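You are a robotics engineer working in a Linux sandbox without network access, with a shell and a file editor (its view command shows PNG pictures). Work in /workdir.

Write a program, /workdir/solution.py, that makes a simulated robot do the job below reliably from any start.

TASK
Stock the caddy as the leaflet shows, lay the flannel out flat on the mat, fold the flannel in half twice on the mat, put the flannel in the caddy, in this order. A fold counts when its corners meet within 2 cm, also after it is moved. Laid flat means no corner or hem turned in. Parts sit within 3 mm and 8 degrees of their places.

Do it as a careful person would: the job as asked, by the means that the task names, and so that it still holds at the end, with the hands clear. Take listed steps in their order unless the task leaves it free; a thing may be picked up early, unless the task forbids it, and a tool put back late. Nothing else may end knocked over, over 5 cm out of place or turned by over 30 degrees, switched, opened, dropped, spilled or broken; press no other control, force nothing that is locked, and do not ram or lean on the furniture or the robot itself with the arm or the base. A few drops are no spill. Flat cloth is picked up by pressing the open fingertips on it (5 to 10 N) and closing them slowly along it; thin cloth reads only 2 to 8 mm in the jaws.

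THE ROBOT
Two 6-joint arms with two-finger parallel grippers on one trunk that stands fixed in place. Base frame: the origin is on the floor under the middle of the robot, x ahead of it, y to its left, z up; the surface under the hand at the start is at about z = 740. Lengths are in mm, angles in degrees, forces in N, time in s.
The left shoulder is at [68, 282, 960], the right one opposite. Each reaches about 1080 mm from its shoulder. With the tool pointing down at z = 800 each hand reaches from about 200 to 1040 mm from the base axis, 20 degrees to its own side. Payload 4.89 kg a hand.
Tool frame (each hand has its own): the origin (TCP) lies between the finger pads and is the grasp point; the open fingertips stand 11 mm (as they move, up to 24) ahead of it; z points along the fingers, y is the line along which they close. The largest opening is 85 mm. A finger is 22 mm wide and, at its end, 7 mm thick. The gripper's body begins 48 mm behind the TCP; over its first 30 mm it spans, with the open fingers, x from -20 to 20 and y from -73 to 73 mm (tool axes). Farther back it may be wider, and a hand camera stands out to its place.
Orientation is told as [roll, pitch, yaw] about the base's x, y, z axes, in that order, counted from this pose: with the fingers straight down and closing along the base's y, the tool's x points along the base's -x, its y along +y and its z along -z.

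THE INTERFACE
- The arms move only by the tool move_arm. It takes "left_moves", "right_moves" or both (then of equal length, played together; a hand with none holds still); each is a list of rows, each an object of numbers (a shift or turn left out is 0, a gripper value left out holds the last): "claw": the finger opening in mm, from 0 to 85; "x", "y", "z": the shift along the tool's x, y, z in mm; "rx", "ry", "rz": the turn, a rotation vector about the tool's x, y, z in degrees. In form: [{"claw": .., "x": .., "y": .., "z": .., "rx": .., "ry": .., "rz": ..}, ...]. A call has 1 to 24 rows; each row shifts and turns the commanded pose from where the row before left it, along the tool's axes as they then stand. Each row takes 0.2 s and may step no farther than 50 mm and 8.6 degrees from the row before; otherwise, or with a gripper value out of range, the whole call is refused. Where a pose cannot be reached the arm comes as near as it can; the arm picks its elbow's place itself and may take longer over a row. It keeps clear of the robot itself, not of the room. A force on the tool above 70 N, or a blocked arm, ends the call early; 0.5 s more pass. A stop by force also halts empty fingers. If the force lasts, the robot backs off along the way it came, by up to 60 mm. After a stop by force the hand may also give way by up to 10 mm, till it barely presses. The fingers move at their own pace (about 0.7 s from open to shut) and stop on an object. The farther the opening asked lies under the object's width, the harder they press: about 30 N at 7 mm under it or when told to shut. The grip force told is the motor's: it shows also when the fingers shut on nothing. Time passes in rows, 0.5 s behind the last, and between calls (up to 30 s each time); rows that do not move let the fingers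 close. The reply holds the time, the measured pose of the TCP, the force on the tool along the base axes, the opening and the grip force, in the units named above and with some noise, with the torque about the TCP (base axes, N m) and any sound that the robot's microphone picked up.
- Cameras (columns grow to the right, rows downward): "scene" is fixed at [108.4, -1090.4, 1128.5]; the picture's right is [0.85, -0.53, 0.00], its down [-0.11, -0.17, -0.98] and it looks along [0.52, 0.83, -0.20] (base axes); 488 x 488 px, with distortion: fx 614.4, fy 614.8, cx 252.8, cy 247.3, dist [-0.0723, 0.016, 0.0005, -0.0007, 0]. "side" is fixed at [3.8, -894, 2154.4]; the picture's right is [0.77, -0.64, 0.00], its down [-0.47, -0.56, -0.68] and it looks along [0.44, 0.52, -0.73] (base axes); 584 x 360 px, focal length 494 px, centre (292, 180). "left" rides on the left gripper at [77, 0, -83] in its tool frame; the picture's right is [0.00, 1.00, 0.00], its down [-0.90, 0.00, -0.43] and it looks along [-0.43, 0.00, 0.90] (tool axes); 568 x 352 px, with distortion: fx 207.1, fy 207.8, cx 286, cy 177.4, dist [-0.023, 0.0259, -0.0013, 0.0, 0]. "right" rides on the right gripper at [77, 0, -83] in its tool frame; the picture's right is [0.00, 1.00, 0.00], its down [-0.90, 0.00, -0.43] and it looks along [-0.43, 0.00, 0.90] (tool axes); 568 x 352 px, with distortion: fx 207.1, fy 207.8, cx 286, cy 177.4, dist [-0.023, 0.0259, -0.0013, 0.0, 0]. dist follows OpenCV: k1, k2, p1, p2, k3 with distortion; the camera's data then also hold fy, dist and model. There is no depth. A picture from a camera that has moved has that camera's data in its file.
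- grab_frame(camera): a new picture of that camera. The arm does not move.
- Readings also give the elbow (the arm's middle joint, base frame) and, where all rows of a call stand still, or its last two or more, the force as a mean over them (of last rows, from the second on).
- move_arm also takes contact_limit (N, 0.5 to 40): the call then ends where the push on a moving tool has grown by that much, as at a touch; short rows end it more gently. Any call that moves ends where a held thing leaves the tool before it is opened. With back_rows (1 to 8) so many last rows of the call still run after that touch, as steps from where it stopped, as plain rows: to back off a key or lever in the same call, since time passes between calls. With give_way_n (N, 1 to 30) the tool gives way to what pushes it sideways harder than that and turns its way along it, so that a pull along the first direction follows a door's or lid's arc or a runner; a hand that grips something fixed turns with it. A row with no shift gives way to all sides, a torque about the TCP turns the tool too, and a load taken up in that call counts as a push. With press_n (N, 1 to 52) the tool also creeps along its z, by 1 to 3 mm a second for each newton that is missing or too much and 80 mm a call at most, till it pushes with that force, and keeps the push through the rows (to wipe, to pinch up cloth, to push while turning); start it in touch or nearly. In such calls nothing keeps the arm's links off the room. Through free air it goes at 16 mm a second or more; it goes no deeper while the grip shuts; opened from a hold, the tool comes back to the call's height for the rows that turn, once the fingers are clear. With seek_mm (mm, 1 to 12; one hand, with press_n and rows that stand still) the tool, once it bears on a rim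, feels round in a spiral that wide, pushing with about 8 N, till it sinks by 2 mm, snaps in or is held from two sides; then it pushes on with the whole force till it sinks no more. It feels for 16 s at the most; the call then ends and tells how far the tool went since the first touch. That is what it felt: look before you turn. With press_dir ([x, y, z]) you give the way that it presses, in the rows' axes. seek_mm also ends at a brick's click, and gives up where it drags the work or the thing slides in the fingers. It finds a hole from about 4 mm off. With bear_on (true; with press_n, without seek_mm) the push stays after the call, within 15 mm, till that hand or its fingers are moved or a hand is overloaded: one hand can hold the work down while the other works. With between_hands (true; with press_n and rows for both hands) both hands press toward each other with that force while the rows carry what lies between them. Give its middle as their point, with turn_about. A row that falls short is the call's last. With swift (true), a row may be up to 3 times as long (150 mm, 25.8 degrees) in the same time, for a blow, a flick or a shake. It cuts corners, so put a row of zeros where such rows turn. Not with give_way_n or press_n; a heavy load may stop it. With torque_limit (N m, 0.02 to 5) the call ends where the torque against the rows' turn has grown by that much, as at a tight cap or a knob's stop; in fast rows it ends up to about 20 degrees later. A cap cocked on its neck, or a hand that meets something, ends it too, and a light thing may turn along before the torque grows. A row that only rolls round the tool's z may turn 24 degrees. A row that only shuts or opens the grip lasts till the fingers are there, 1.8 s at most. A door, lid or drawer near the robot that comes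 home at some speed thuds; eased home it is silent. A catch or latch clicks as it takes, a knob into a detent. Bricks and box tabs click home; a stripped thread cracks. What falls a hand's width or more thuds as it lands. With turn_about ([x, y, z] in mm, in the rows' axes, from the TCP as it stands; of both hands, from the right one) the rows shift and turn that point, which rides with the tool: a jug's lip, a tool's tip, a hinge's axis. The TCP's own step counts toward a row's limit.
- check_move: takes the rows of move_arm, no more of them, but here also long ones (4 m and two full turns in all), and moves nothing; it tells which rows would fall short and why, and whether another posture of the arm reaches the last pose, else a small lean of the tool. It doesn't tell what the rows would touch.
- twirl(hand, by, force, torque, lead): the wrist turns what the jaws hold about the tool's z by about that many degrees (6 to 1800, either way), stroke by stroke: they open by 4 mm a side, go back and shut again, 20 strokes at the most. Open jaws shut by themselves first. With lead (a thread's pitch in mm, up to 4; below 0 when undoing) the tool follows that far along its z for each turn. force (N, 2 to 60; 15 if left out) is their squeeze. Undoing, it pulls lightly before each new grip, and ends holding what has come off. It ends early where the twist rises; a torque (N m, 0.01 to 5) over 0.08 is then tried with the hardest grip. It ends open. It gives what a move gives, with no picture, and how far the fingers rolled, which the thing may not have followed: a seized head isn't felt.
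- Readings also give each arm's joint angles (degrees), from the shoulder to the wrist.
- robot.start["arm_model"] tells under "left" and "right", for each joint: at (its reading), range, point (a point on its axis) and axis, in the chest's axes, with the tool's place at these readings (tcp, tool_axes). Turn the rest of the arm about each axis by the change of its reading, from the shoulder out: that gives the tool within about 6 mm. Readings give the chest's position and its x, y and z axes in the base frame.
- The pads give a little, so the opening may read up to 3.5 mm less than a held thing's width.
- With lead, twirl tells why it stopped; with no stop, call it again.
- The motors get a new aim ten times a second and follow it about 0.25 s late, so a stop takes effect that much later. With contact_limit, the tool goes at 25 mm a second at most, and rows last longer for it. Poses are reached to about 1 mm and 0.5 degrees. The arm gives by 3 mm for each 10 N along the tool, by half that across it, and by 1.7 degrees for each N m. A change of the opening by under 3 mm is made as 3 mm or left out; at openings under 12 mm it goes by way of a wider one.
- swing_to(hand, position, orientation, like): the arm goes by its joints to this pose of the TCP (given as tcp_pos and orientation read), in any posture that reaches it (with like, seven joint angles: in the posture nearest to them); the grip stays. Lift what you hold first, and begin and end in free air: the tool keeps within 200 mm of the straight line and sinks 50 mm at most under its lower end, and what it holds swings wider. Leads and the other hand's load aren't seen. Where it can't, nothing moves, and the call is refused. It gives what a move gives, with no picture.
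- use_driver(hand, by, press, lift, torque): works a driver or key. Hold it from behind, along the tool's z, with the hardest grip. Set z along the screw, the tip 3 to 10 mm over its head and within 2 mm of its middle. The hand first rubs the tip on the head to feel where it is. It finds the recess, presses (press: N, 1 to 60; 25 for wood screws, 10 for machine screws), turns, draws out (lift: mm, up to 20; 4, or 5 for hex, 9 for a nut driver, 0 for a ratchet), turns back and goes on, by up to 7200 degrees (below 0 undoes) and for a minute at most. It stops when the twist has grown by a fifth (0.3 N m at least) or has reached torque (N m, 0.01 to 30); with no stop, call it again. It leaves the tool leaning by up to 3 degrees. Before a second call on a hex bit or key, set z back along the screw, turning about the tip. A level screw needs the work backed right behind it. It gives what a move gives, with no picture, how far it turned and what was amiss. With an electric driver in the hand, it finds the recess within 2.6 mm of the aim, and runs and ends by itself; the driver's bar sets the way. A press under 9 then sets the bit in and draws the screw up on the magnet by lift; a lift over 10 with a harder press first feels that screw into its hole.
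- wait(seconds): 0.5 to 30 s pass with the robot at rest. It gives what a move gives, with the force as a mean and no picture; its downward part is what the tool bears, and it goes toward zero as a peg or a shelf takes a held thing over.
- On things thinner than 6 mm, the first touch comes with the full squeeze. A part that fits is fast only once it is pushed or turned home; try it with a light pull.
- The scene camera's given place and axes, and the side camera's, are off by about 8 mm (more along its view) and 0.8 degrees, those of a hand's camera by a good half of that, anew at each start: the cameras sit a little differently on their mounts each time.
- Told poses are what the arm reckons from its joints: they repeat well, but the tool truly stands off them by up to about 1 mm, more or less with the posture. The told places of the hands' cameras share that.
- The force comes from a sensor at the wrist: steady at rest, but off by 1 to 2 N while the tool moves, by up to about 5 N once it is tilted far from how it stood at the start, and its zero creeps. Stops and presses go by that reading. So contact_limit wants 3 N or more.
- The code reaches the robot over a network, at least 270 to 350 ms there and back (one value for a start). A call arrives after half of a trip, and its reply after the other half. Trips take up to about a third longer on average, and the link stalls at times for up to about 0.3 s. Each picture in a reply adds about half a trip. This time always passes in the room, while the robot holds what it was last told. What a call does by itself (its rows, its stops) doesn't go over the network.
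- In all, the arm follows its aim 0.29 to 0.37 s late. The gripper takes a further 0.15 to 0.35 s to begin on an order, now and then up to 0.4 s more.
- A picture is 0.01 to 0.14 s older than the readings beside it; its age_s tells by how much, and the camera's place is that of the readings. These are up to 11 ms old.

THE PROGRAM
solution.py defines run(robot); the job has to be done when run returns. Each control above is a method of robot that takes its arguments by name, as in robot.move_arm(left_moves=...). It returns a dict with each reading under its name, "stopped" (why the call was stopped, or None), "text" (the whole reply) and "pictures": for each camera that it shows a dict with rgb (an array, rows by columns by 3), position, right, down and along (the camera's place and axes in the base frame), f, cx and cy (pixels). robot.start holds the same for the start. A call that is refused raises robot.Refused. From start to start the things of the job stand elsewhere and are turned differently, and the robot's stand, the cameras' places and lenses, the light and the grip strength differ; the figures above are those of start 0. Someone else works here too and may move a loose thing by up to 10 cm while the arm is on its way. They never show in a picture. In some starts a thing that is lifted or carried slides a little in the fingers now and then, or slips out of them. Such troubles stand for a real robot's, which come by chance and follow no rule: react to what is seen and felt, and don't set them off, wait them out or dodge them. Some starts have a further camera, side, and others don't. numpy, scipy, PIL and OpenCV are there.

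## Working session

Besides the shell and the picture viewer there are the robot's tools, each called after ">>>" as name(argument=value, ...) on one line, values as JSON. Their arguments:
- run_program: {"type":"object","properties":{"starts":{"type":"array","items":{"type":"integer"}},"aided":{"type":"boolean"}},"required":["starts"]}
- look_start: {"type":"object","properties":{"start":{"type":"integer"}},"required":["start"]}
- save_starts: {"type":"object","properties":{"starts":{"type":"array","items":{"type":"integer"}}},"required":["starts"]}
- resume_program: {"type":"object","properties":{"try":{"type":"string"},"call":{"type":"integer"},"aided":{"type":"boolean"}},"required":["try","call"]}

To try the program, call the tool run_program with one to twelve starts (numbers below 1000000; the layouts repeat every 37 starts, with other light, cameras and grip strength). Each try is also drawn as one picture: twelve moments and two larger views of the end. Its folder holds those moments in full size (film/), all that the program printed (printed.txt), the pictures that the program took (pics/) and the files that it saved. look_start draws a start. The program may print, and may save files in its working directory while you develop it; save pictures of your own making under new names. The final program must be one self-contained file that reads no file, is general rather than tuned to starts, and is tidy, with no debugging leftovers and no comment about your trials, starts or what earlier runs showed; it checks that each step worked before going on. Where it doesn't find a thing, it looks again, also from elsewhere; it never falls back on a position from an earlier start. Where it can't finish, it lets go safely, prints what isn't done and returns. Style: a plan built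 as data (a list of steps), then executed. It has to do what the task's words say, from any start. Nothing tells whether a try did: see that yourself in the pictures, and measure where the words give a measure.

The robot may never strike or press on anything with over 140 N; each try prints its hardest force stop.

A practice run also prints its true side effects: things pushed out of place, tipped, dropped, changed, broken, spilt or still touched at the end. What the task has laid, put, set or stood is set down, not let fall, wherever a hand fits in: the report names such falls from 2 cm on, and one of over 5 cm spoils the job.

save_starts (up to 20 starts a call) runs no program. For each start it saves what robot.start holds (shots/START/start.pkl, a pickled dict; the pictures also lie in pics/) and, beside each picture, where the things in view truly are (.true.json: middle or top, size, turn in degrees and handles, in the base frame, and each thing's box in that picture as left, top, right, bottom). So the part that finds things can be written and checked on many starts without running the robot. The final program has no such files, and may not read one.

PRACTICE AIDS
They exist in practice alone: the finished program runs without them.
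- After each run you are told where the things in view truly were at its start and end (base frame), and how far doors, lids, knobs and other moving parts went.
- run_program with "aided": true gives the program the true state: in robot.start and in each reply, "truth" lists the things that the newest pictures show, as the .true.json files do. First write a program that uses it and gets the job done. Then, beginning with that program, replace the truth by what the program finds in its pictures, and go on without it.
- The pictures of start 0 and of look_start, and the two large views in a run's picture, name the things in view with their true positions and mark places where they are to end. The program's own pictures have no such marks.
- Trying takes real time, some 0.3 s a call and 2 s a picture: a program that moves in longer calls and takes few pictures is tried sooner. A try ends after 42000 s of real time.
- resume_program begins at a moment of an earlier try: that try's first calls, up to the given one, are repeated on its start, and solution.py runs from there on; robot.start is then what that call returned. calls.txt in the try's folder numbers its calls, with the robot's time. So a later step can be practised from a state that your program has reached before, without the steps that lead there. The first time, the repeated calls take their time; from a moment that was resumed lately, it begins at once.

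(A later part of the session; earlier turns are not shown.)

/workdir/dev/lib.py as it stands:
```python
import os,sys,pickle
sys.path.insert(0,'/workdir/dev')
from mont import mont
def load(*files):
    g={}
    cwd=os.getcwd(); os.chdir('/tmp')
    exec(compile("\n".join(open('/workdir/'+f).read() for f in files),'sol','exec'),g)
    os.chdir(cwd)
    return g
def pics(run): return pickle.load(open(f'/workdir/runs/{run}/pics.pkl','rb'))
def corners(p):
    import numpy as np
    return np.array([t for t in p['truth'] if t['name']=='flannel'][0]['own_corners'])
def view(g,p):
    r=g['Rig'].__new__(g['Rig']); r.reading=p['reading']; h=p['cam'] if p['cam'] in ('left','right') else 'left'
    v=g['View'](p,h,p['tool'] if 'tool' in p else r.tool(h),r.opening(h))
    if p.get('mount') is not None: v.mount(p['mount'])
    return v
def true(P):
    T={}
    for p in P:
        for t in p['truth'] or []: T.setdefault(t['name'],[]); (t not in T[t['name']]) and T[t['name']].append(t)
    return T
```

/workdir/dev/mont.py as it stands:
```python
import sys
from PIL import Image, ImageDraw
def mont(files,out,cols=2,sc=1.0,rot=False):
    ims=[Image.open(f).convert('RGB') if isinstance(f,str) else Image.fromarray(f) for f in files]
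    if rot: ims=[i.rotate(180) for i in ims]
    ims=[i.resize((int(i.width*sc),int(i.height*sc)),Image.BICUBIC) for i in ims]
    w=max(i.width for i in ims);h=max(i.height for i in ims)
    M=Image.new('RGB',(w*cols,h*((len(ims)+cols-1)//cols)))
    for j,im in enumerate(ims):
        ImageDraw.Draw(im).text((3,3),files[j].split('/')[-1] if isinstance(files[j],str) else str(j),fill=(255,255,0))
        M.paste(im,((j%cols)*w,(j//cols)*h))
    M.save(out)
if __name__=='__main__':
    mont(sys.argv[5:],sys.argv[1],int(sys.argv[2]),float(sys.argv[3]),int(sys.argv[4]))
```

```bash
cd /workdir && cat src/d_bench.py src/e_stock.py; cat dev/lc.sh; cat dev/pq.py; cat dev/ovs.py
```

```text
# ---------------------------------------------------------------- the things

TABLE = 740.0
MAT_SIZE, MAT_TOP = (376.0, 396.0), TABLE + 2
CADDY_SIZE, WALL_TOP, RACK_TOP, PIN_TOP = (300.0, 236.0), TABLE + 31, TABLE + 27.7, TABLE + 48
TRAY_MIDDLE, TRAY_FLOOR, SOCKET_FLOOR = (-32.0, 0.0), TABLE + 6, TABLE + 8
SLOTS = [(118.0, 94.0), (118.0, 58.0), (118.0, 22.0)]
PINS = [(118.0, -14.0), (118.0, -48.0)]
RECESS = (118.0, -90.0)
WOOD = (0.32, -0.43)
TABS = [(u + end, v) for u, v in SLOTS for end in (-22.5, 22.5)]


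def caddy_shape(spacing):
    tray = prism(rectangle((-32, 0), (236, 236), 0.2), TABLE, WALL_TOP, spacing)
    rack = prism(rectangle((118, 0), (64, 236), 0.2), TABLE, RACK_TOP, spacing)
    return np.vstack([tray[tray[:, 0] < 80], rack[rack[:, 0] > 92]])


MAT_SHAPE = prism(rectangle((0, 0), MAT_SIZE, 6), TABLE, MAT_TOP, 20)
CADDY_SHAPE = caddy_shape(14)
RACK_SHAPE = np.vstack([caddy_shape(6), marking(circle(38.4) + RECESS, RACK_TOP)]
                       + [marking(rectangle(tab, (7, 22), 0.2), RACK_TOP) for tab in TABS])
STANCES = (np.eye(3), turn_matrix("y", 90), turn_matrix("z", 90) @ turn_matrix("x", 90))
LABEL_HALF, LID, BEVEL = 73.0, 10.0, 0.25


class Kind(NamedTuple):
    """A sort of part. Its frame lies in its middle, with z upward when it stands; its tone is relative to the table's."""
    name: str
    size: tuple
    tone: tuple
    seat_level: float

    @property
    def round(self):
        return self.size[0] == self.size[1]

    @property
    def core(self):
        """The stretch of its axis that has the tone."""
        return (self.size[2] / 2 - LID if self is POT else -self.size[2] / 2), self.size[2] / 2

    def extent(self, stance):
        return np.abs(STANCES[stance] @ self.size)

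    def frame(self, place, level, stance=0):
        return level_frame(place, level + self.extent(stance)[2] / 2) @ frame(np.zeros(3), STANCES[stance])

    def block_round(self, own):
        """The upright box round a part that has this frame."""
        yaw = bearing(own[:, np.argmin(np.abs(own[2, :3]))])
        size = np.abs(turn_matrix("z", -yaw) @ own[:3, :3]) @ self.size
        return Block(at_height(own[:, 3], yaw), size[:2], own[2, 3] + size[2] / 2, 1.0, own[2, 3] - size[2] / 2)

    @lru_cache
    def shape(self):
        outline = circle(self.size[0]) if self.round else rectangle((0, 0), self.size[:2], 1.5)
        shape = prism(outline, *self.core, 4.5, crease=True)
        if self is POT:
            seam = shape[:, 8] == -1
            shape[seam, 6:9], shape[seam, 12] = shape[seam, 9:12], True
            body = prism(0.98 * outline, -self.size[2] / 2, self.core[0], 4.5)
            shape = np.vstack([shape, body[body[:, 8] != 1]])
        shape[:, :3] -= BEVEL * np.abs(shape[:, 8:9]) * (shape[:, 6:9] + shape[:, 9:12])
        return shape


STICKS = (Kind("red stick", (30.0, 20.0, 62.0), (0.87, -0.24, -0.47), SOCKET_FLOOR),
          Kind("green stick", (30.0, 20.0, 62.0), (-0.21, -0.55, 0.15), SOCKET_FLOOR),
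          Kind("white stick", (30.0, 20.0, 62.0), (0.18, -0.16, 0.65), SOCKET_FLOOR))
DRUM = Kind("felt drum", (26.0, 26.0, 28.0), (0.21, -0.29, 0.54), RACK_TOP)
POT = Kind("polish pot", (36.0, 36.0, 48.0), (0.18, -0.16, -0.55), SOCKET_FLOOR)


class Part:
    """A part: its kind, its seat in the caddy's frame, and where and how it was last seen at rest."""

    def __init__(self, kind, seat):
        self.kind, self.seat, self.seated = kind, seat, False
        self.place, self.level, self.stance = None, TABLE, 0

    @property
    def frame(self):
        return self.kind.frame(self.place, self.level, self.stance)

    @property
    def block(self):
        size = self.kind.extent(self.stance)
        rounding = size[0] / 2 if self.kind.round and self.stance == 0 else 0.0
        return Block(self.place, size[:2] - 2 * rounding, self.level + size[2], rounding)


# ---------------------------------------------------------------- seeing the things

def likeness(tones, wanted, shade=0.0):
    """How like the wanted tone the tones are (0 to 1); they may be darker by the shade."""
    misses = tones - wanted
    misses[..., 2] -= np.clip(misses[..., 2], -shade, 0)
    return np.exp(-0.5 * ((misses / (np.array([0.06, 0.06, 0.25]) + 0.12 * np.abs(wanted))) ** 2).sum(axis=-1))


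def grid(middle, half, cell, z):
    x, y = np.meshgrid(*[c + np.arange(-h, h + 1e-6, cell) for c, h in zip(middle[:2], half)], indexing="ij")
    return np.dstack([x, y, np.full_like(x, z)])


def layers(views, images, points, blocks=()):
    """What each view's image shows at a two-dimensional array of points; NaN where it does not see them."""
    return np.array([np.where(in_sight(view, points, blocks), view.sample(image, points), np.nan) for view, image in zip(views, images)])


def mean_seen(values, axis=None):
    return np.nansum(values, axis=axis) / (np.isfinite(values).sum(axis=axis) + 0.3)


def contrast(image, inner, outer):
    return cv2.filter2D(image, -1, inner / inner.sum() - outer / outer.sum(), borderType=cv2.BORDER_REPLICATE)


def bare_table(views):
    """For each view, the silhouette of all that hides the blue table top."""
    points, silhouettes = grid((800, 50), (200, 550), 8.0, TABLE), []
    for own in ([view for view in views if view.hand == hand] for hand in HANDS):
        blues = [view.tones[..., 1] - view.tones[..., 0] for view in own]
        level = np.percentile(np.concatenate([view.sample(blue, points)[view.shows(points)] for view, blue in zip(own, blues)]), 92)
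        silhouettes += [Silhouette(view, (blue - level + 0.3) / 0.18) for view, blue in zip(own, blues)]
    return silhouettes


def footprint(views, size):
    """The rough place of a rectangle of this size that hides the table top; None if there is none."""
    points, plain = grid((850, 100), (380, 700), 4.0, TABLE), bare_table(views)
    bare = np.sort(np.nan_to_num(layers(plain, [view.outside for view in plain], points)), axis=0)[-2]
    best = (0.4, None)
    for yaw in np.arange(-30.0, 31.0, 2.0):
        gap = Block(np.array([0, 0, yaw]), size, 0).gap(grid((0, 0), (280, 280), 4.0, 0))
        score = contrast(bare, np.abs(gap - 6) < 7, np.abs(gap + 14) < 13)
        if score.max() > best[0]:
            best = (score.max(), at_height(points.reshape(-1, 3)[score.argmax()], yaw))
    log("footprint", *best)  #D
    return best[1]


def calibrate(views, fingers, mat, caddy):
    """How both cameras sit on their mounts, and the exact places of mat and caddy; None if the pictures do not fit."""
    plain = bare_table(views)
    pads = [(view, view.pads(), np.eye(4)) for view in fingers]

    def sights(values, pictures):
        for view in pictures + fingers:
            view.mount(values[:12].reshape(2, 6)[HANDS.index(view.hand)])
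        things = (MAT_SHAPE, level_frame(values[12:15])), (CADDY_SHAPE, level_frame(values[15:]))
        return [(view, *thing) for view in pictures for thing in things]

    spread = [4, 4, 6, 0.5, 0.5, 0.5] * 2 + [10, 10, 3] * 2
    values, _ = fit(lambda trial: sights(trial, plain), np.r_[np.zeros(12), mat, caddy], spread, (20, 12, 6))
    values, _ = fit(lambda trial: sights(trial, views), values, spread, (4, 3))
    values, quality = fit(lambda trial: sights(trial, views) + pads, values, spread, (6, 4, 2.5, 2))
    log("calibration", quality, np.round(values, 2).tolist())  #D
    return (dict(zip(HANDS, values[:12].reshape(2, 6))), values[12:15], values[15:]) if quality > 0.75 else None


class Bench:
    """What is known of the things on the table."""

    def __init__(self):
        self.mat = self.caddy = None
        self.table_tones = {}
        self.parts = []

    def colours(self, view):
        return view.tones - self.table_tones[view.hand]

    def in_caddy(self, spot):
        return at_height(placed(spot, self.caddy), self.caddy[2])

    def level(self, points):
        """The height of the surface under the points."""
        gaps = [Block(place, size, 0).gap(points) for place, size in ((self.caddy, CADDY_SIZE), (self.mat, MAT_SIZE))]
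        return np.select([gaps[0] < 0, gaps[1] < 0], [TRAY_FLOOR, MAT_TOP], TABLE)

    def caddy_blocks(self):
        walls = [((u, 0), (9, 236)) for u in (-145.5, 81.5)] + [((-32, v), (236, 9)) for v in (-113.5, 113.5)]
        return [Block(self.in_caddy((118, 0)), (64, 236), RACK_TOP)] + [Block(self.in_caddy(spot), size, WALL_TOP) for spot, size in walls]

    def part_blocks(self, without):
        return [part.block for part in self.parts if part is not without and part.place is not None]

    def blocks(self, without):
        """What stands in the way of this part."""
        pins = [Block(self.in_caddy(pin), (0, 0), PIN_TOP, 3) for pin in PINS if pin != without.seat]
        return self.caddy_blocks() + pins + self.part_blocks(without)

    def learn_table(self, views):
        points = grid(self.caddy, (160, 500), 6.0, TABLE)
        for hand in HANDS:
            seen = np.vstack([view.sample(view.tones, points)[view.shows(points)] for view in views if view.hand == hand])
            blue = seen[:, 1] - seen[:, 0]
            self.table_tones[hand] = np.median(seen[blue > np.percentile(blue, 95) - 0.2], axis=0)

    def read_rack(self, views):
        """List the parts in the leaflet's order, each stick with the slot that is marked in its colour."""
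        points = np.insert(placed(TABS, self.caddy), 2, RACK_TOP, axis=1).reshape(3, 2, 3)
        marks = np.column_stack([np.nanmedian(layers(views, [self.colours(view)[..., k] for view in views], points), axis=(0, 2)) for k in (0, 1)])
        slots, kinds = optimize.linear_sum_assignment(norm(marks[:, None] - np.array([kind.tone[:2] for kind in STICKS])))
        self.parts = [Part(STICKS[kind], SLOTS[slot]) for slot, kind in zip(slots, kinds)] + [Part(DRUM, pin) for pin in PINS] + [Part(POT, RECESS)]

    def refit_caddy(self, views, blocks, guess=None, near=None):
        """Fit the caddy where it was last seen, or at the guess; with near, only by its edges round that spot of it."""
        place = self.caddy if guess is None else guess
        shape = RACK_SHAPE if near is None else RACK_SHAPE[norm(RACK_SHAPE[:, :2] - near) < 105]
        woods = [Silhouette(view, (norm(self.colours(view)[..., :2] - WOOD) - 0.1) / 0.16) for view in views]
        for pictures, spread, searches in ((woods, (6, 6, 2), (14, 8, 4)), (views, (2, 2, 0.5), (2.5, 2))):
            p0, q0 = place, locals().get("quality")  #D
            place, quality = fit(lambda trial: [(view, shape, level_frame(trial)) for view in pictures], place, spread, searches, blocks)
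        log("caddy", q0, quality, np.round(place, 2).tolist(), (p0 - self.caddy)[:2], (place - p0)[:2])  #D
        if quality > 0.5:
            self.caddy = place
            for part in self.parts:
                if part.seated:
                    part.place = self.in_caddy(part.seat)
        return quality > 0.5

    def match(self, part, views, place, stance, search=5):
        """Fit the part near the place: how well outline and colour agree (0 to 1), the place and the level."""
        kind, blocks = part.kind, self.blocks(part)
        level = part.level if part.seated else float(self.level(place))
        spread = (6, 6, 1e-3 if kind.round and stance == 0 else 30)
        place, quality = fit(lambda trial: [(view, kind.shape(), kind.frame(trial, level, stance)) for view in views],
                             place, spread, (search, 3, 2), blocks)
        inside = [(x, y, kind.core[1] - z) for x in (-7, 7) for y in (-6, 6) for z in (2, 0.3 * np.ptp(kind.core))]
        points = carried(kind.frame(place, level, stance), [inside])
        colour = mean_seen(layers(views, [likeness(self.colours(view), kind.tone, 0.6) for view in views], points, blocks))
        log("   match", kind.name, stance, quality, colour, np.round(place, 1).tolist())  #D
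        return quality * (colour > 0.3), place, level

    def refit(self, part, views):
        """Bring the part's place up to date; False if it is not seen there."""
        quality, place, _ = self.match(part, views, part.place, part.stance)
        if quality > 0.55:
            part.place = place
        return quality > 0.55

    def read_label(self, pot, views):
        """Turn the standing pot's frame so that its label faces along -x."""
        angles = np.arange(0.0, 360.0, 2.0)
        rim = np.insert(heading(angles).T, 2, 0, axis=1)
        points = pot.frame[:3, 3] + rim * pot.kind.size[0] / 2 + np.array([-3.0, 3.0, 9.0])[:, None, None] * UP
        white = layers(views, [likeness(self.colours(view), STICKS[2].tone, 0.7) for view in views], points, self.blocks(pot))
        toward = np.array([view.position for view in views])[:, None, None] - points
        weights = np.clip((toward * rim).sum(axis=-1) / norm(toward) - 0.15, 0, 1) / norm(toward) ** 2
        votes = np.nansum(weights * (np.minimum(white, 0.6) - 0.3), axis=(0, 1))
        scores = (np.abs(wrap(angles[:, None] - angles)) < LABEL_HALF) @ votes
        pot.place[2] = wrap(bearing(heading(angles) @ np.exp((scores - scores.max()) / np.abs(votes).max())) + 180)
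        log("   label", pot.place[2])  #D

    def candidates(self, part, views, points, stance):
        """The places among the points where the part's colour fills the room that it would take up, best first."""
        kind, size, solid = part.kind, part.kind.extent(stance), [Block(self.caddy, CADDY_SIZE, RACK_TOP)]
        if stance == 0:
            heights = size[2] / 2 + np.linspace(max(kind.core[0] + 2, 10 - size[2] / 2), kind.core[1] - 2, 2 + 2 * (size[2] > 50))
        else:
            heights, size = size[2] * np.array([0.4, 0.8]), np.array([np.ptp(kind.core), size[1]])
        level, images = self.level(points), [likeness(self.colours(view), kind.tone, 0.6) for view in views]
        filled = np.mean([mean_seen(layers(views, images, points + (level + z)[..., None] * UP, self.caddy_blocks()[:1]), 0) for z in heights], axis=0)
        bare = layers(views, [likeness(self.colours(view), np.zeros(3), 0.8) for view in views], points + TABLE * UP, solid)
        free = np.maximum(np.nan_to_num(bare).max(axis=0), 0.6 * (level > TABLE))
        taken = np.any([block.gap(points) < 6 for block in self.caddy_blocks() + self.part_blocks(part)], axis=0)
        found, round_about = [], kind.round and stance == 0
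        for yaw in np.arange(0.0, 1.0 if round_about else 180.0, 22.5):
            shape = Block(np.array([0, 0, yaw]), *(((0, 0), 0, size[0] / 2) if round_about else (size[:2], 0)))
            gap = shape.gap(grid((0, 0), (51, 51), 3.0, 0))
            ring = np.abs(gap - 11) < 5
            score = contrast(filled, gap < 0, ring) * np.clip(cv2.filter2D(free, -1, ring / ring.sum()) / 0.3 - 0.8, 0, 1) * ~taken
            peaks = (score == ndimage.maximum_filter(score, 11)) & (score > 0.12)
            found += [(value, at_height(point, yaw)) for value, point in zip(score[peaks], points[peaks])]
        best = []
        for value, place in sorted(found, key=lambda item: -item[0]):
< truncated lines 282-395 >
...in np.unravel_index(merits.argmax(), merits.shape))
                best = (merits.max(), (Hold(hand, pick @ grip, width), np.linalg.inv(level_frame(bench.caddy)) @ end @ put @ pick.T))
    return best[1]


def plan_route(bench, part):
    """The next goal of a part, with its plan: the seat, or else the tray, from where a new hold brings it further."""
    goals = [Goal(part.seat, part.kind.seat_level, 0, PIN_TOP if part.kind is DRUM else RACK_TOP),
             Goal(REGRASP_SPOT, TRAY_FLOOR, 0, TRAY_FLOOR)]
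    if part.stance:
        goals.append(Goal(REGRASP_SPOT, TRAY_FLOOR, part.stance, TRAY_FLOOR))
    for goal in goals:
        plan = plan_carry(bench, part, goal)
        if plan:
            return goal, *plan
    raise Failed(f"no hold brings the {part.kind.name} to its seat")


def cruise_height(bench, part, hold, start, end):
    """The least height of the TCP at which hand and part pass clear of everything between the two poses."""
    points = np.vstack([hand_points(hold.width, 0.0), carried(np.linalg.inv(hold.grip), part.kind.shape()[:, :3])])
    way = [start + share * (end - start) for share in np.linspace(0, 1, 25)]
    swept, blocks = np.vstack([at_height(q, 0) + points @ tool_axes(q).T for q in way]), bench.blocks(part)
    tops = np.max([np.where(block.gap(swept) < 12, block.top, TRAY_FLOOR) for block in blocks], axis=0)
    return max((tops - swept[:, 2]).max() + 12, end[2])


# ---------------------------------------------------------------- stocking

PARKED = {"left": pose((640, 480, 1000)), "right": pose((640, -420, 1000))}
SURVEY_MIDDLES = {"left": (730.0, 250.0), "right": (730.0, -170.0)}
SURVEY_STATIONS = (((0, 0, 1000), 0, (0, 0)), ((20, -90, 960), 55, (0, 18)), ((110, -30, 940), 100, (8, 0)), ((-70, 0, 930), 0, (32, 0)),
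                   ((20, 90, 960), -55, (0, -18)), ((110, 30, 940), -100, (8, 0)), ((60, 0, 960), 0, (-15, 0)))
PART_RANGE = ((830.0, -150.0), (290.0, 480.0))
SAFE_FOOT = TABLE + 85
PECKS = ((0, 0), (2.4, 0), (-2.4, 0), (0, 2), (0, -2), (0, 0), (4.8, 0), (-4.8, 0))
RING = np.vstack([1.1 * heading(np.arange(0, 361, 45)).T, (0, 0)])


class Stocker:
    """Finds the things on the table and puts the parts into the caddy."""

    def __init__(self, rig, bench):
        self.rig, self.bench = rig, bench

    def tour(self, offset=(0.0, 0.0)):
        """Pictures of the table from all round."""
        views = []
        self.rig.move({hand: [at_least(self.rig.aim[hand], 930)] for hand in HANDS}, claw=dict.fromkeys(HANDS, 85))
        for point, yaw, lean in SURVEY_STATIONS:
            self.rig.move({hand: [pose(at_height(np.add(SURVEY_MIDDLES[hand], offset), 0) + point, yaw, lean)] for hand in HANDS})
            views += [self.rig.look(hand) for hand in HANDS]
        return views

    def survey(self):
        """Calibrate the cameras, and find mat, caddy and parts."""
        rig, bench = self.rig, self.bench
        for offset in ((0, 0), (-40, 70), (-40, -70)):
            views = self.tour(offset)
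            fingers = [FingerView([view for view in views if view.hand == hand]) for hand in HANDS]
            places = [footprint(views, size) for size in (MAT_SIZE, CADDY_SIZE)]
            found = all(place is not None for place in places) and calibrate(views, fingers, *places)
            if found:
                rig.mounts, bench.mat, bench.caddy = found
                rig.eyes = {view.hand: view.told for view in fingers}
                for view in views:
                    view.mount(rig.mounts[view.hand])
                bench.learn_table(views)
                bench.read_rack(views)
                for part in bench.parts:
                    bench.search(part, views, *PART_RANGE)
                return
        raise Failed("the mat and the caddy were not found")

    def make_room(self, hand):
        """Park the other hand."""
        other = HANDS[1 - HANDS.index(hand)]
        if norm(self.rig.aim[other] - PARKED[other]) > 10:
            self.rig.move({other: [at_least(self.rig.aim[other], 930), PARKED[other]]})

    def look_round(self, spot):
        """Three pictures of a spot of the table, from different sides."""
        hand, views = "right" if spot[1] < 60 else "left", []
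        self.make_room(hand)
        for yaw in (-60.0, 0.0, 60.0):
            q = leant_to_reach(hand, at_height(spot[:2] - 50 * heading(yaw), 920), yaw)
            self.rig.move({hand: [at_least(self.rig.aim[hand], 900), q]}, claw={hand: 85})
            views.append(self.rig.look(hand))
        return views

    def find_caddy(self, views):
        """Bring the caddy's place up to date, also if it has been moved."""
        bench = self.bench
        if not bench.refit_caddy(views, bench.part_blocks(None)):
            views = self.tour()
            place = footprint(views, CADDY_SIZE)
            if place is None or not bench.refit_caddy(views, [], place):
                raise Failed("the caddy was not found")

    def find_part(self, part):
        """Look for a part that is not where it was: first round that place, then all over the table."""
        last, part.place, part.seated = part.place, None, False
        if last is not None and self.bench.search(part, self.look_round(last), last, (170, 170)):
            return
        views = self.tour()
        self.find_caddy(views)
        if not self.bench.search(part, views, *PART_RANGE):
            raise Failed(f"the {part.kind.name} was not found")

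    def holds(self, hold):
        return -4.5 < self.rig.opening(hold.hand) - hold.width < 2.5

    def release(self, hand, opening):
        self.rig.grip({hand: [opening]})
        self.rig.move({hand: [shifted(self.rig.aim[hand], 12 * UP), at_least(self.rig.aim[hand], 870)]})

    def pick(self, part, hold):
        """Take the part; returns the hold as the camera measures it."""
        rig, bench, hand, views = self.rig, self.bench, hold.hand, []
        self.make_room(hand)
        for rise, least in ((95, 880), (42, 838)):
            seen, over = part.place, at_least(shifted(hold.pose(part.frame), rise * UP), least)
            rig.move({hand: [over] if views else [at_least(rig.aim[hand], least), over]}, claw={hand: 85})
            views.append(rig.look(hand))
            if not bench.refit(part, views) or norm(part.place[:2] - seen[:2]) > 8:
                raise Mishap
        q = hold.pose(part.frame)
        rig.grip({hand: [hold.width + JAW_PLAY]})
        rig.move({hand: [shifted(q, min(27.0, part.block.top - part.level) * UP)]})
        blocked = rig.move({hand: [q]}, contact_limit=5.0)
        if not blocked:
            rig.grip({hand: [0]})
        if blocked or not self.holds(hold):
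            self.release(hand, hold.width + JAW_PLAY)
            raise Mishap
        miss = np.linalg.inv(part.frame @ hold.grip) @ rig.tool(hand)
        rig.look(hand)  #D
        log("   miss", miss[:3, 3].round(2).tolist(), np.degrees(miss[0, 2]))  #D
        return hold._replace(grip=hold.grip @ frame(miss[:3, 3] * [1, 0, 1], turn_matrix("y", np.degrees(miss[0, 2]))))

    def carry(self, part, hold, path, **options):
        """Move the held part, and make sure that it is still there."""
        self.rig.move({hold.hand: path}, **options)
        if not self.holds(hold):
            part.place = self.rig.aim[hold.hand][:3].copy()
            self.release(hold.hand, hold.width + JAW_PLAY)
            raise Mishap

    def put_back(self, part, hold):
        """Set the held part down where it came from."""
        home = hold.pose(part.frame)
        height = home[2] + SAFE_FOOT - part.level
        self.carry(part, hold, [at_least(self.rig.aim[hold.hand], height), at_least(home, height), shifted(home, 15 * UP)])
        self.carry(part, hold, [shifted(home, -3 * UP)], contact_limit=4.0)
        self.release(hold.hand, hold.width + JAW_PLAY)

    def put(self, part, hold, goal, end):
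        """Carry the held part to the goal, where its frame in the caddy's is to be end, and set it down."""
        rig, bench, hand = self.rig, self.bench, hold.hand

        def aim(rise, ahead=0.0, aside=0.0):
            q = hold.pose(level_frame(bench.caddy) @ end)
            return shifted(q, at_height(ahead * heading(q[5]) + aside * heading(q[5] + 90), rise))

        def sees_caddy(near=None):
            view = rig.look(hand)
            blocks = bench.part_blocks(part) + [part.kind.block_round(view.tool @ np.linalg.inv(hold.grip))]
            return bench.refit_caddy([view], blocks, near=near)

        def short():
            return rig.pose(hand)[2] - aim(0)[2]

        entry = goal.rim - goal.level + 9
        height = cruise_height(bench, part, hold, rig.aim[hand], aim(entry))
        self.carry(part, hold, [at_least(rig.aim[hand], height), at_least(aim(0), height)], step=40)
        if not sees_caddy():
            log("CADDY LOST")  #D
            self.put_back(part, hold)
            self.find_caddy(self.tour())
            raise Mishap
        self.carry(part, hold, [at_least(aim(0), height), aim(entry)], step=30)
        for count, offset in enumerate(PECKS):
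            if count % 5 == 0:
                sees_caddy(goal.spot)
            over = aim(max(entry, short()), *offset)
            self.carry(part, hold, [over, aim(-3, *offset)], contact_limit=4.0)
            log("SHORT", short(), offset, rig.force(hand), rig.reading[hand + "_wrist_torque"])  #D
            if short() > 10:
                self.carry(part, hold, [aim(short(), *spot) for spot in RING + offset], press_n=5.0, press_dir=downward(over))
                log("SHORT ring", short())  #D
            if 2 < short() < 17:
                self.carry(part, hold, [aim(-3, *offset)], contact_limit=8.0)
                log("SHORT+", short())  #D
            if short() < 10:
                break
            self.carry(part, hold, [shifted(rig.aim[hand], 5 * UP)])
        else:
            self.put_back(part, hold)
            raise Mishap
        rig.look(hand)  #D
        self.release(hand, hold.width + RELEASE_PLAY)
        part.place, part.level, part.stance, part.seated = goal.place(bench), goal.level, goal.stance, goal.spot == part.seat
        rig.grip({hand: [85]})
        if not self.rests(part, [rig.look(hand)]) and not self.rests(part, self.look_round(part.place)):
            log("NOT SEEN")  #D
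            raise Mishap

    def rests(self, part, views):
        """Whether the pictures show the part where it was set down."""
        bench = self.bench
        bench.refit_caddy(views, bench.part_blocks(None))
        quality, place, _ = bench.match(part, views, part.place, part.stance)
        log("check", quality, (place - part.place)[:2])  #D
        return quality > 0.55 and norm((place - part.place)[:2]) < (3 if part.seated else 8)

    def stock(self, index):
        """Seat one part."""
        part = self.bench.parts[index]
        lost = part.place is None
        for attempt in range(8):
            if lost:
                self.find_part(part)
            goal, hold, end = plan_route(self.bench, part)
            log("STOCK", part.kind.name, part.place, part.stance, goal, hold.hand, hold.pose(part.frame), hold.pose(level_frame(self.bench.caddy) @ end))  #D
            try:
                self.put(part, self.pick(part, hold), goal, end)
                lost = False
            except Mishap:
                print("mishap", part.kind.name, self.rig.reading["t"])  #D
                lost = True
            if part.seated:
                return
        raise Failed(f"the {part.kind.name} could not be seated")
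#!/bin/bash
# compact cloth log
awk '/^OVERVIEW/{ov=1;next} /^   pic/{ if(ov){printf "\nov%s:%s",$2,$NF; ov=0}; next} /^   t /{ if($0 ~ /press_n.: 5/){n=split($0,a," "); printf " %s",a[n-1]} if ($0 ~ /force|block|left the/) printf " [[%s]]",substr($0,1,120); next} /^PINCH/{printf " P%s",substr($2,1,1)} /^TAIL/{printf " tail%d",$NF} /^SPAN/{printf " span%d",$2} /^STRETCH/{printf " st%d",$2} /^LAY/{printf " lay%d",$2} /^SLIDE/{printf " sl%d",$2} /^(MISHAP|LOST|SHORT|GOALS|FOLDED|STOW)/{printf " %s",$0}' runs/$1/log.txt | sed 's/np.float64//g; s/  */ /g' | cut -c1-${2:-230}; echo
# usage: pq.py out-cols scale crop run:idx,idx run:idx ...   (crop: c = centre crop, f = full)
import sys,pickle
sys.path.insert(0,'/workdir/dev')
from mont import mont
import numpy as np
from PIL import Image, ImageDraw
cols,sc,crop=int(sys.argv[1]),float(sys.argv[2]),sys.argv[3]
ims=[]
for a in sys.argv[4:]:
    run,idx=a.split(':')
    P=pickle.load(open(f'/workdir/runs/{run}/pics.pkl','rb'))
    I=[]
    for t in idx.split(','):
        if '-' in t[1:]: x,y=t.split('-'); I+=list(range(int(x),int(y)+1))
        else: I.append(int(t))
    for i in I:
        if i>=len(P): continue
        im=Image.fromarray(P[i]['rgb'])
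        if P[i]['cam'] in('left','right'):
            im=im.rotate(180)
            if crop=='c': im=im.crop((142,50,422,270))
        elif crop=='c': im=im.crop((130,120,410,340))
        else: im=im.crop((0,60,488,412))
        ImageDraw.Draw(im).text((3,im.size[1]-12),f"{run[8:]} {i} {P[i]['cam']}",fill=(255,60,60))
        ims.append(np.array(im))
mont(ims,'/workdir/v/a.png',cols,sc)
# top views of the overview pictures: ovs.py cols half scale runs...
from lib import *
import numpy as np, cv2, re
g=load('src/a_core.py','src/b_fit.py','src/d_bench.py','src/c_see.py'); globals().update(g)
ims=[]; half=int(sys.argv[2]); sc=float(sys.argv[3])
for a in sys.argv[4:]:
    r,*sel=a.split(':'); P=pics(r); L=open(f'../runs/{r}/log.txt').read().split('\n')
    cal=eval(re.search(r'calibration \S+ (\[.*\])','\n'.join(L)).group(1)); m=np.array(cal[12:14])+[-20,-20]
    I=[int(L[k+1].split()[1]) for k,l in enumerate(L) if l.startswith('OVERVIEW')]
    I=eval('I['+sel[0].replace('~',':')+']') if sel else I[1:]
    for i in np.atleast_1d(I):
        v=view(g,P[i]); pts=grid(m,(half,half),1/sc,745.)
        im=v.sample(v.rgb,pts)[::-1,::-1]
        im=np.ascontiguousarray(np.clip(im*230/np.percentile(im[...,0],97),0,255).astype(np.uint8))
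        px=lambda q:(int(sc*(half-(q[1]-m[1]))),int(sc*(half-(q[0]-m[0]))))
        fl=[t for t in P[i]['truth'] or [] if t['name']=='flannel']
        if fl:
            for k,p in enumerate(np.array(fl[0]['own_corners'])):
                u=px(v.position+(p-v.position)*(745-v.position[2])/(p[2]-v.position[2]))
                cv2.circle(im,u,2,(255,0,0),-1); cv2.putText(im,f"{k}:{int(p[2]-743)}",(u[0]+3,u[1]-3),0,0.35,(0,255,255),1)
        k0=[k for k,l in enumerate(L) if l.startswith(f'   pic {i} ')][0]
        for l in L[k0+1:]:
            if l.startswith('OVERVIEW'): break
            if l.startswith('PINCH'):
                q=np.array(re.findall(r'\[(.*?)\]',l)[1].split(),float); cv2.circle(im,px(q),6,(0,0,255) if 'left' in l else (0,160,0),1)
        cv2.putText(im,f"{r[9:]}/{i} {fl[0]['lies_open'] if fl else ''}",(3,im.shape[0]-5),0,0.4,(255,255,255),1)
        ims.append(im)
mont(ims,'/workdir/v/a.png',int(sys.argv[1]),1.0)
```

```bash
cd /workdir && ls; ls runs; ls dev; cat shots/0/pics/*scene.true.json | head -120
```

```text
__pycache__
dev
pics
runs
shots
solution.py
src
start0
v
003_start0
004_start0
005_start0
005_start10
005_start4
005_start5
006_start0
006_start10
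006_start11
006_start14
006_start2
006_start20
006_start22
006_start5
007_start0
007_start1
007_start14
007_start17
007_start3
007_start8
008_start1
009_start1
010_start1
011_start1
012_start0
012_start14
012_start20
012_start22
012_start3
012_start8
013_start0
013_start1
013_start15
013_start22
013_start24
013_start3
014_start0
014_start1
014_start14
014_start15
014_start22
014_start24
015_start0
015_start1
015_start13
015_start14
015_start15
015_start18
015_start2
015_start22
015_start24
015_start25
015_start6
015_start8
016_start0
016_start1
016_start13
016_start14
016_start17
016_start18
016_start2
016_start24
016_start3
016_start5
016_start8
016_start9
017_start1
018_start0
018_start1
018_start13
018_start14
018_start17
018_start18
018_start2
018_start24
018_start3
018_start5
018_start8
018_start9
019_start0
019_start1
019_start13
019_start14
019_start15
019_start18
019_start24
019_start3
019_start5
019_start6
019_start8
019_start9
base0.py
build.sh
c_see_v1.txt
c_see_v2.txt
cam.py
exp1.py
exp2.py
exp3.py
exp4.py
exp5.py
exp6.py
exp7.py
f_fold_v1.txt
f_fold_v2.txt
lc.sh
lg.sh
lib.py
log.txt
mock.py
mont.py
mounts.pkl
ov.py
ovs.py
pm.py
pq.py
pz.py
t1.py
t10.py
t11.py
t12.py
t13.py
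t14.py
t15.py
t16.py
t17.py
t18.py
t2.py
t20.py
t21.py
t22.py
t23.py
t24.py
t25.py
t26.py
t27.py
t28.py
t29.py
t3.py
t30.py
t4.py
t5.py
t6.py
t7.py
t8.py
t9.py
tv.py
xc.py
zc.py
{"time_s": 0.0, "things": [{"name": "red compound stick", "centre": [948.0, -148.0, 771.0], "size": [20.0, 30.0, 62.0], "yaw": -65.0, "tilt": 0, "foot_top_z": [740.0, 802.0], "box": [340, 269, 355, 302]}, {"name": "green compound stick", "centre": [664.0, -268.0, 771.0], "size": [20.0, 30.0, 62.0], "yaw": -72.0, "tilt": 0, "foot_top_z": [740.0, 802.0], "box": [257, 306, 276, 347]}, {"name": "white compound stick", "centre": [961.0, -320.0, 771.0], "size": [20.0, 30.0, 62.0], "yaw": -30.0, "tilt": 0, "foot_top_z": [740.0, 802.0], "box": [405, 287, 421, 324]}, {"name": "felt drum", "centre": [656.0, -342.0, 754.0], "size": [26.0, 25.0, 28.0], "yaw": 177.0, "tilt": 0, "foot_top_z": [740.0, 768.0], "box": [280, 340, 296, 362]}, {"name": "felt drum", "centre": [773.0, -389.0, 754.0], "size": [26.0, 25.0, 28.0], "yaw": -153.0, "tilt": 0, "foot_top_z": [740.0, 768.0], "box": [355, 335, 372, 356]}, {"name": "polish pot", "centre": [752.0, -249.0, 764.0], "size": [36.0, 36.0, 48.0], "yaw": 49.0, "tilt": 0, "foot_top_z": [740.0, 788.0], "box": [291, 303, 312, 334]}, {"name": "flannel", "centre": [728.0, 316.0, 763.0], "corners": [[696.0, 395.0, 753.0], [642.0, 215.0, 743.0], [678.0, 204.0, 747.0], [791.0, 393.0, 751.0]], "top_z": 803.0, "own_corners": [[791.0, 393.0, 751.0], [718.0, 330.0, 743.0], [642.0, 215.0, 743.0], [773.0, 291.0, 744.0]], "lies_open": 0.18, "box": [136, 240, 194, 280]}, {"name": "mat", "top": [783.0, 305.0, 742.0], "size": [396.0, 376.0], "yaw": -90.0}, {"name": "caddy", "top": [731.0, -40.0, 746.0], "size": [218.0, 218.0], "yaw": -90.0}, {"name": "polishing caddy", "centre": [763.0,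 -40.0, 764.0], "size": [236.0, 300.0, 48.0], "yaw": -90.0, "tilt": 0, "foot_top_z": [740.0, 788.0], "box": [156, 266, 337, 330]}]}
```

```bash
cd /workdir/dev && python ovs.py 8 230 0.5 019_start9:0~ 019_start13:0~ 019_start14:0~ 019_start15:0~ 019_start18:0~ 019_start24:0~ && python -c "
from PIL import Image; print(Image.open('/workdir/v/a.png').size)"; cd ..; for s in 9 13 18; do dev/lc.sh 019_start$s; done
```

```text
(1848, 1155)

ov14:0.16 Pl o2.9 tail289 Pl o5.2 tail316 Pl o3.1 tail343 Pr o5.2 st375 lay90
ov31:0.46 Pl o3.1 span250 st276 lay0
ov37:0.87 sl-87
ov38:0.43 SHORT None MISHAP spread:1475 < lay_again:1452 < take_hem:1318 < take:1303 < go:1272
ov39:0.43 MISHAP run:1547 < spread:1470


ov14:0.17 Pl o8.5 tail283 Pl o3.7 tail396 Pr o2.3 st412 lay90
ov27:0.43 Pl o6.4 span185 st181 lay0 SHORT None MISHAP spread:1473 < open_up:1424 < lay:1385 < follow:1360 < carry:1276 < go:1272
ov31:0.5 Pl o2.8 tail369 Pr o8.1 st363 lay90
ov40:0.48 Pl o3.9 span232 st270 lay0
ov46:0.72 MISHAP run:1547 < spread:1470


ov14:0.18 Pl o4.8 tail276 Pl o6.4 tail385 Pr o2.8 st380 lay90
ov27:0.37 Pl o8.0 span242 st280 lay0
ov33:0.79 sl0 Pr o2.4 Pl o2.4 st280 lay0
ov41:0.81 sl0 Pr o2.4 Pl o2.4 st273 lay0
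ov49:0.84 MISHAP run:1547 < spread:1470
```

View /workdir/v/a.png

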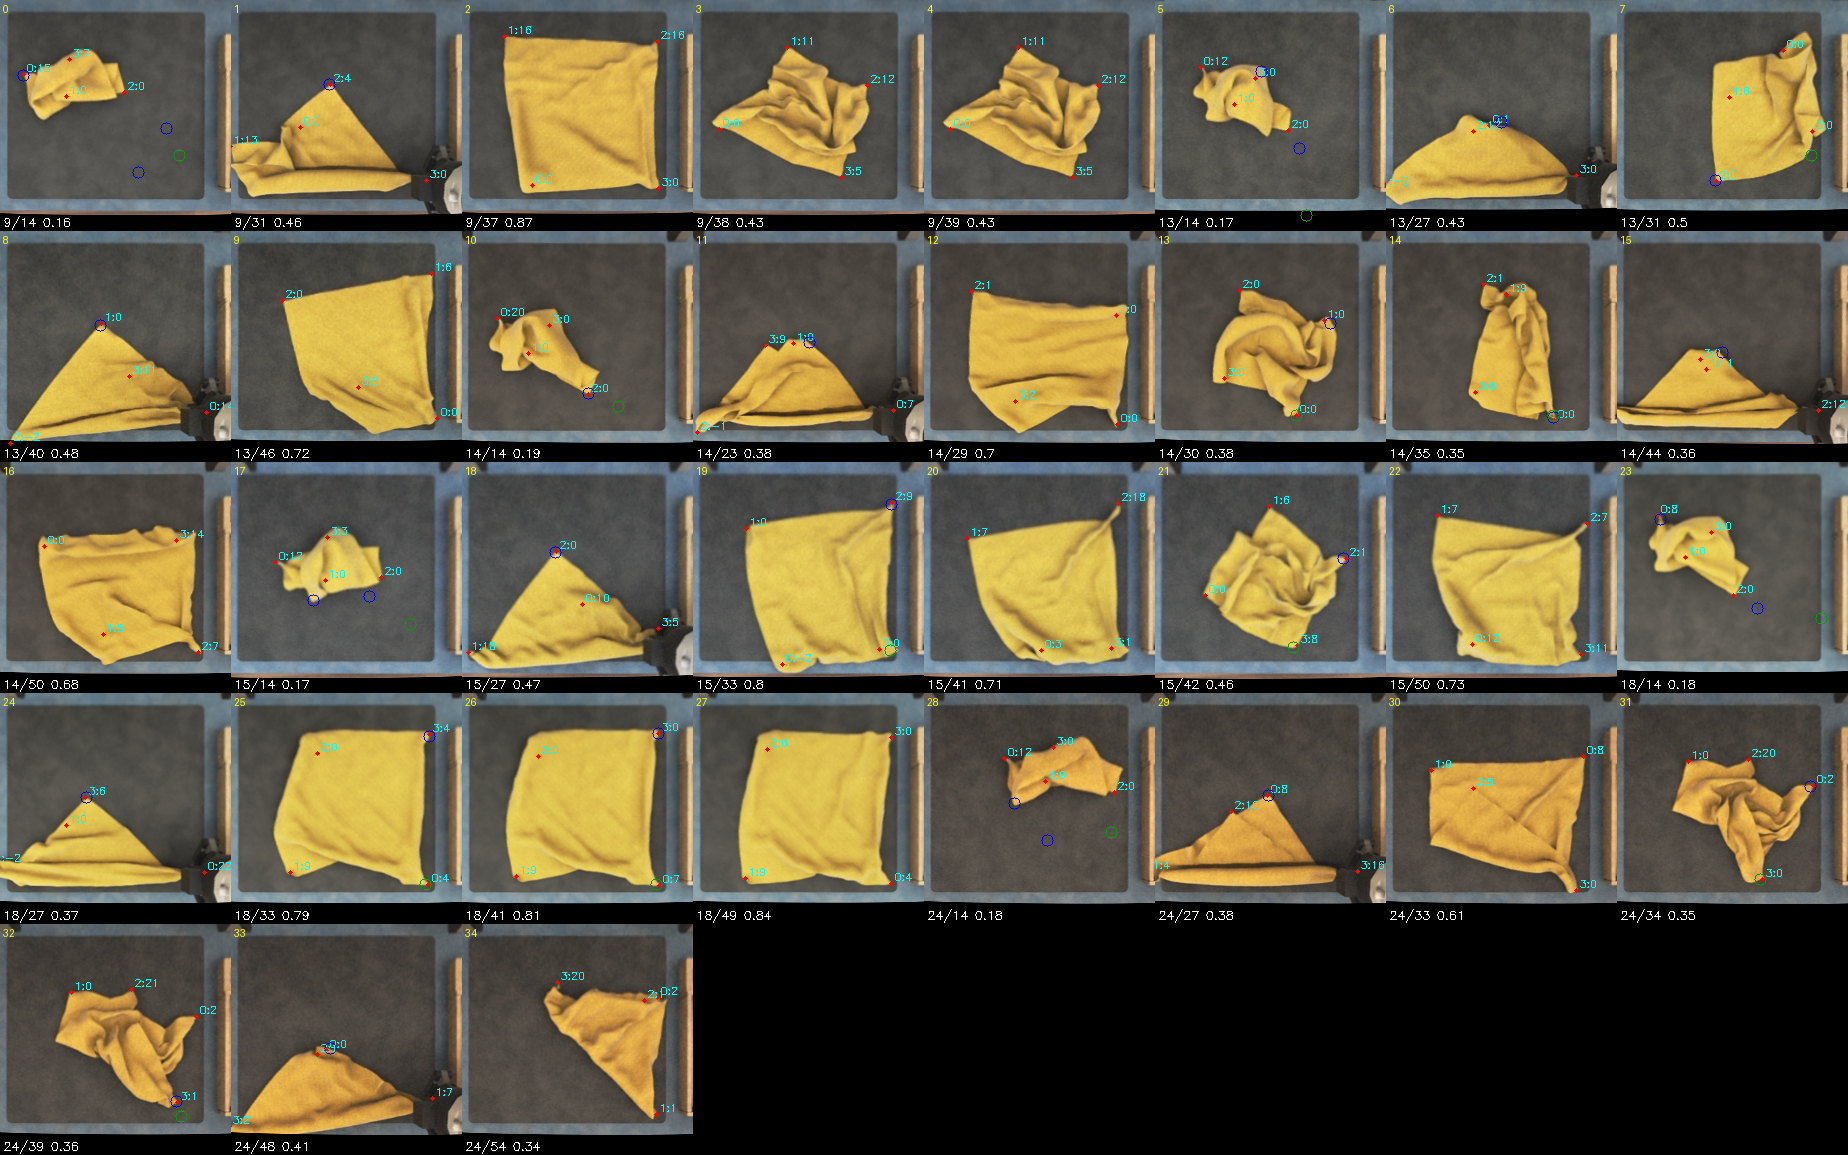

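```bash
cd /workdir && for s in 18 9 3 15 14 0; do echo -n "$s: "; grep -B1 '^LAY 0' runs/019_start$s/log.txt | grep pic | awk '{printf "%s ",$2}'; echo; done; which gcc cc g++ clang tcc rustc go; python -c "import numba" ; python -c "import mujoco"; pip list 2>/dev/null | head -40
```

```text
18: 30 38 46 
9: 34 
3: 30 38 55 
15: 30 38 47 
14: 26 47 
0: 30 47 which: no gcc in (/usr/local/sbin:/usr/local/bin:/usr/sbin:/usr/bin:/sbin:/bin)
which: no cc in (/usr/local/sbin:/usr/local/bin:/usr/sbin:/usr/bin:/sbin:/bin)
which: no g++ in (/usr/local/sbin:/usr/local/bin:/usr/sbin:/usr/bin:/sbin:/bin)
which: no clang in (/usr/local/sbin:/usr/local/bin:/usr/sbin:/usr/bin:/sbin:/bin)
which: no tcc in (/usr/local/sbin:/usr/local/bin:/usr/sbin:/usr/bin:/sbin:/bin)
which: no rustc in (/usr/local/sbin:/usr/local/bin:/usr/sbin:/usr/bin:/sbin:/bin)
which: no go in (/usr/local/sbin:/usr/local/bin:/usr/sbin:/usr/bin:/sbin:/bin)
Traceback (most recent call last):
  File "<string>", line 1, in <module>
    import numba
ModuleNotFoundError: No module named 'numba'
```

```bash
cd /workdir && python dev/pq.py 5 0.75 f 019_start18:30,38,46 019_start9:34 019_start3:30,38,55 019_start15:30,38,47 019_start14:26,47 019_start0:30,47
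```

```text
(no output)
```

View /workdir/v/a.png

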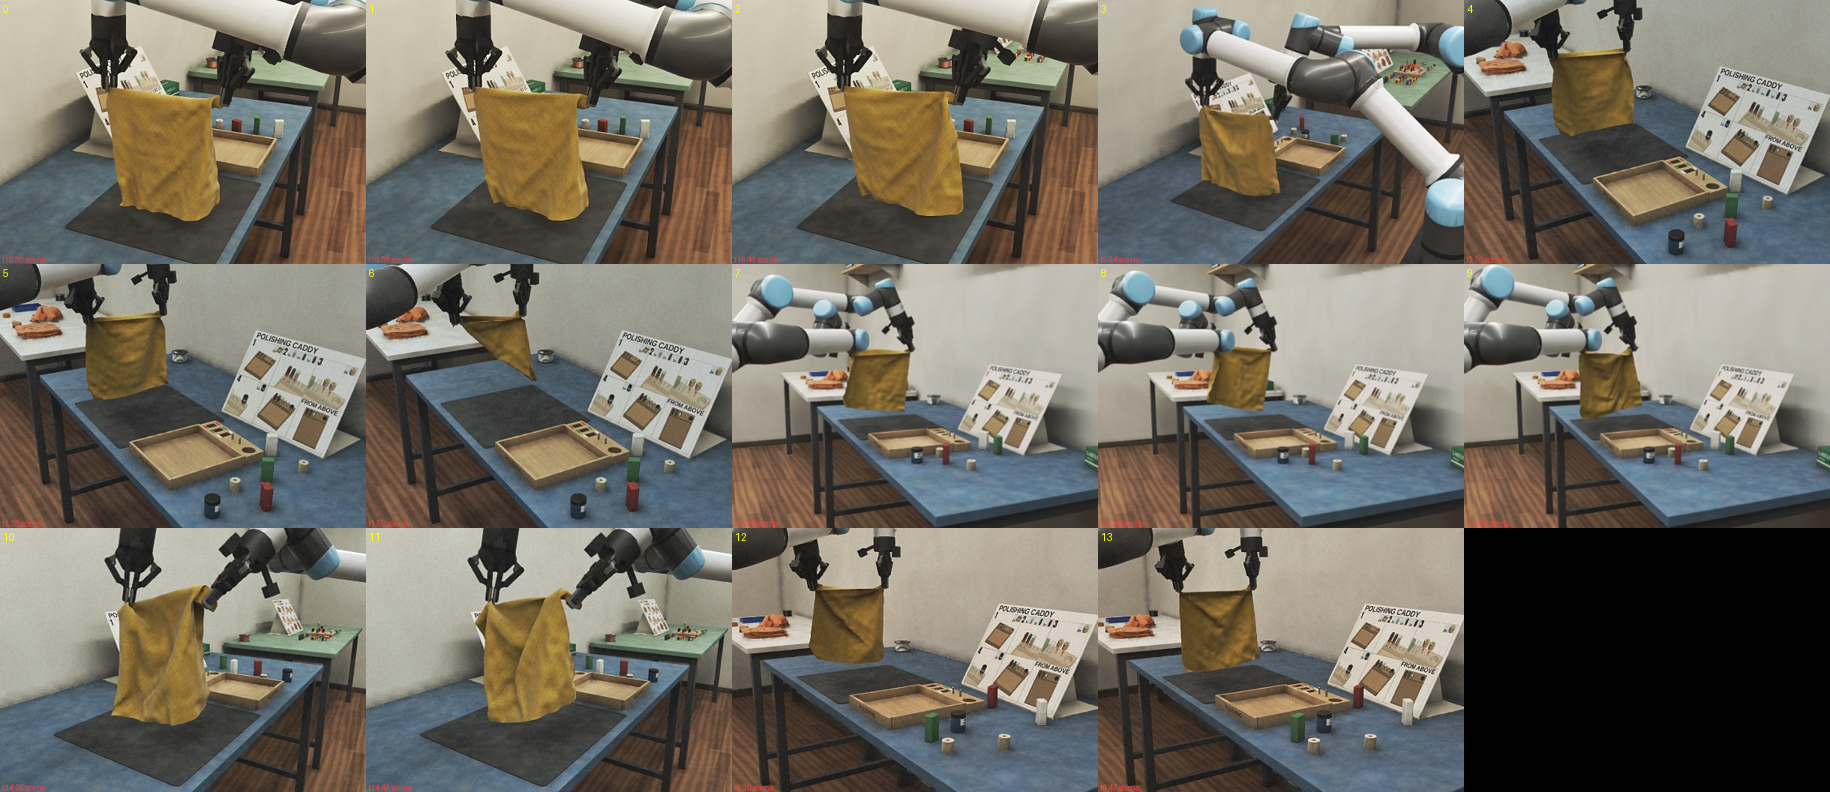

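```bash
cd /workdir && python dev/pq.py 8 0.8 c 019_start18:34-37,39,40,42-45,47,48 019_start9:32,33,35,36 019_start3:34-37,39,40 019_start15:31,32,34-37,39,40
```

```text
(no output)
```

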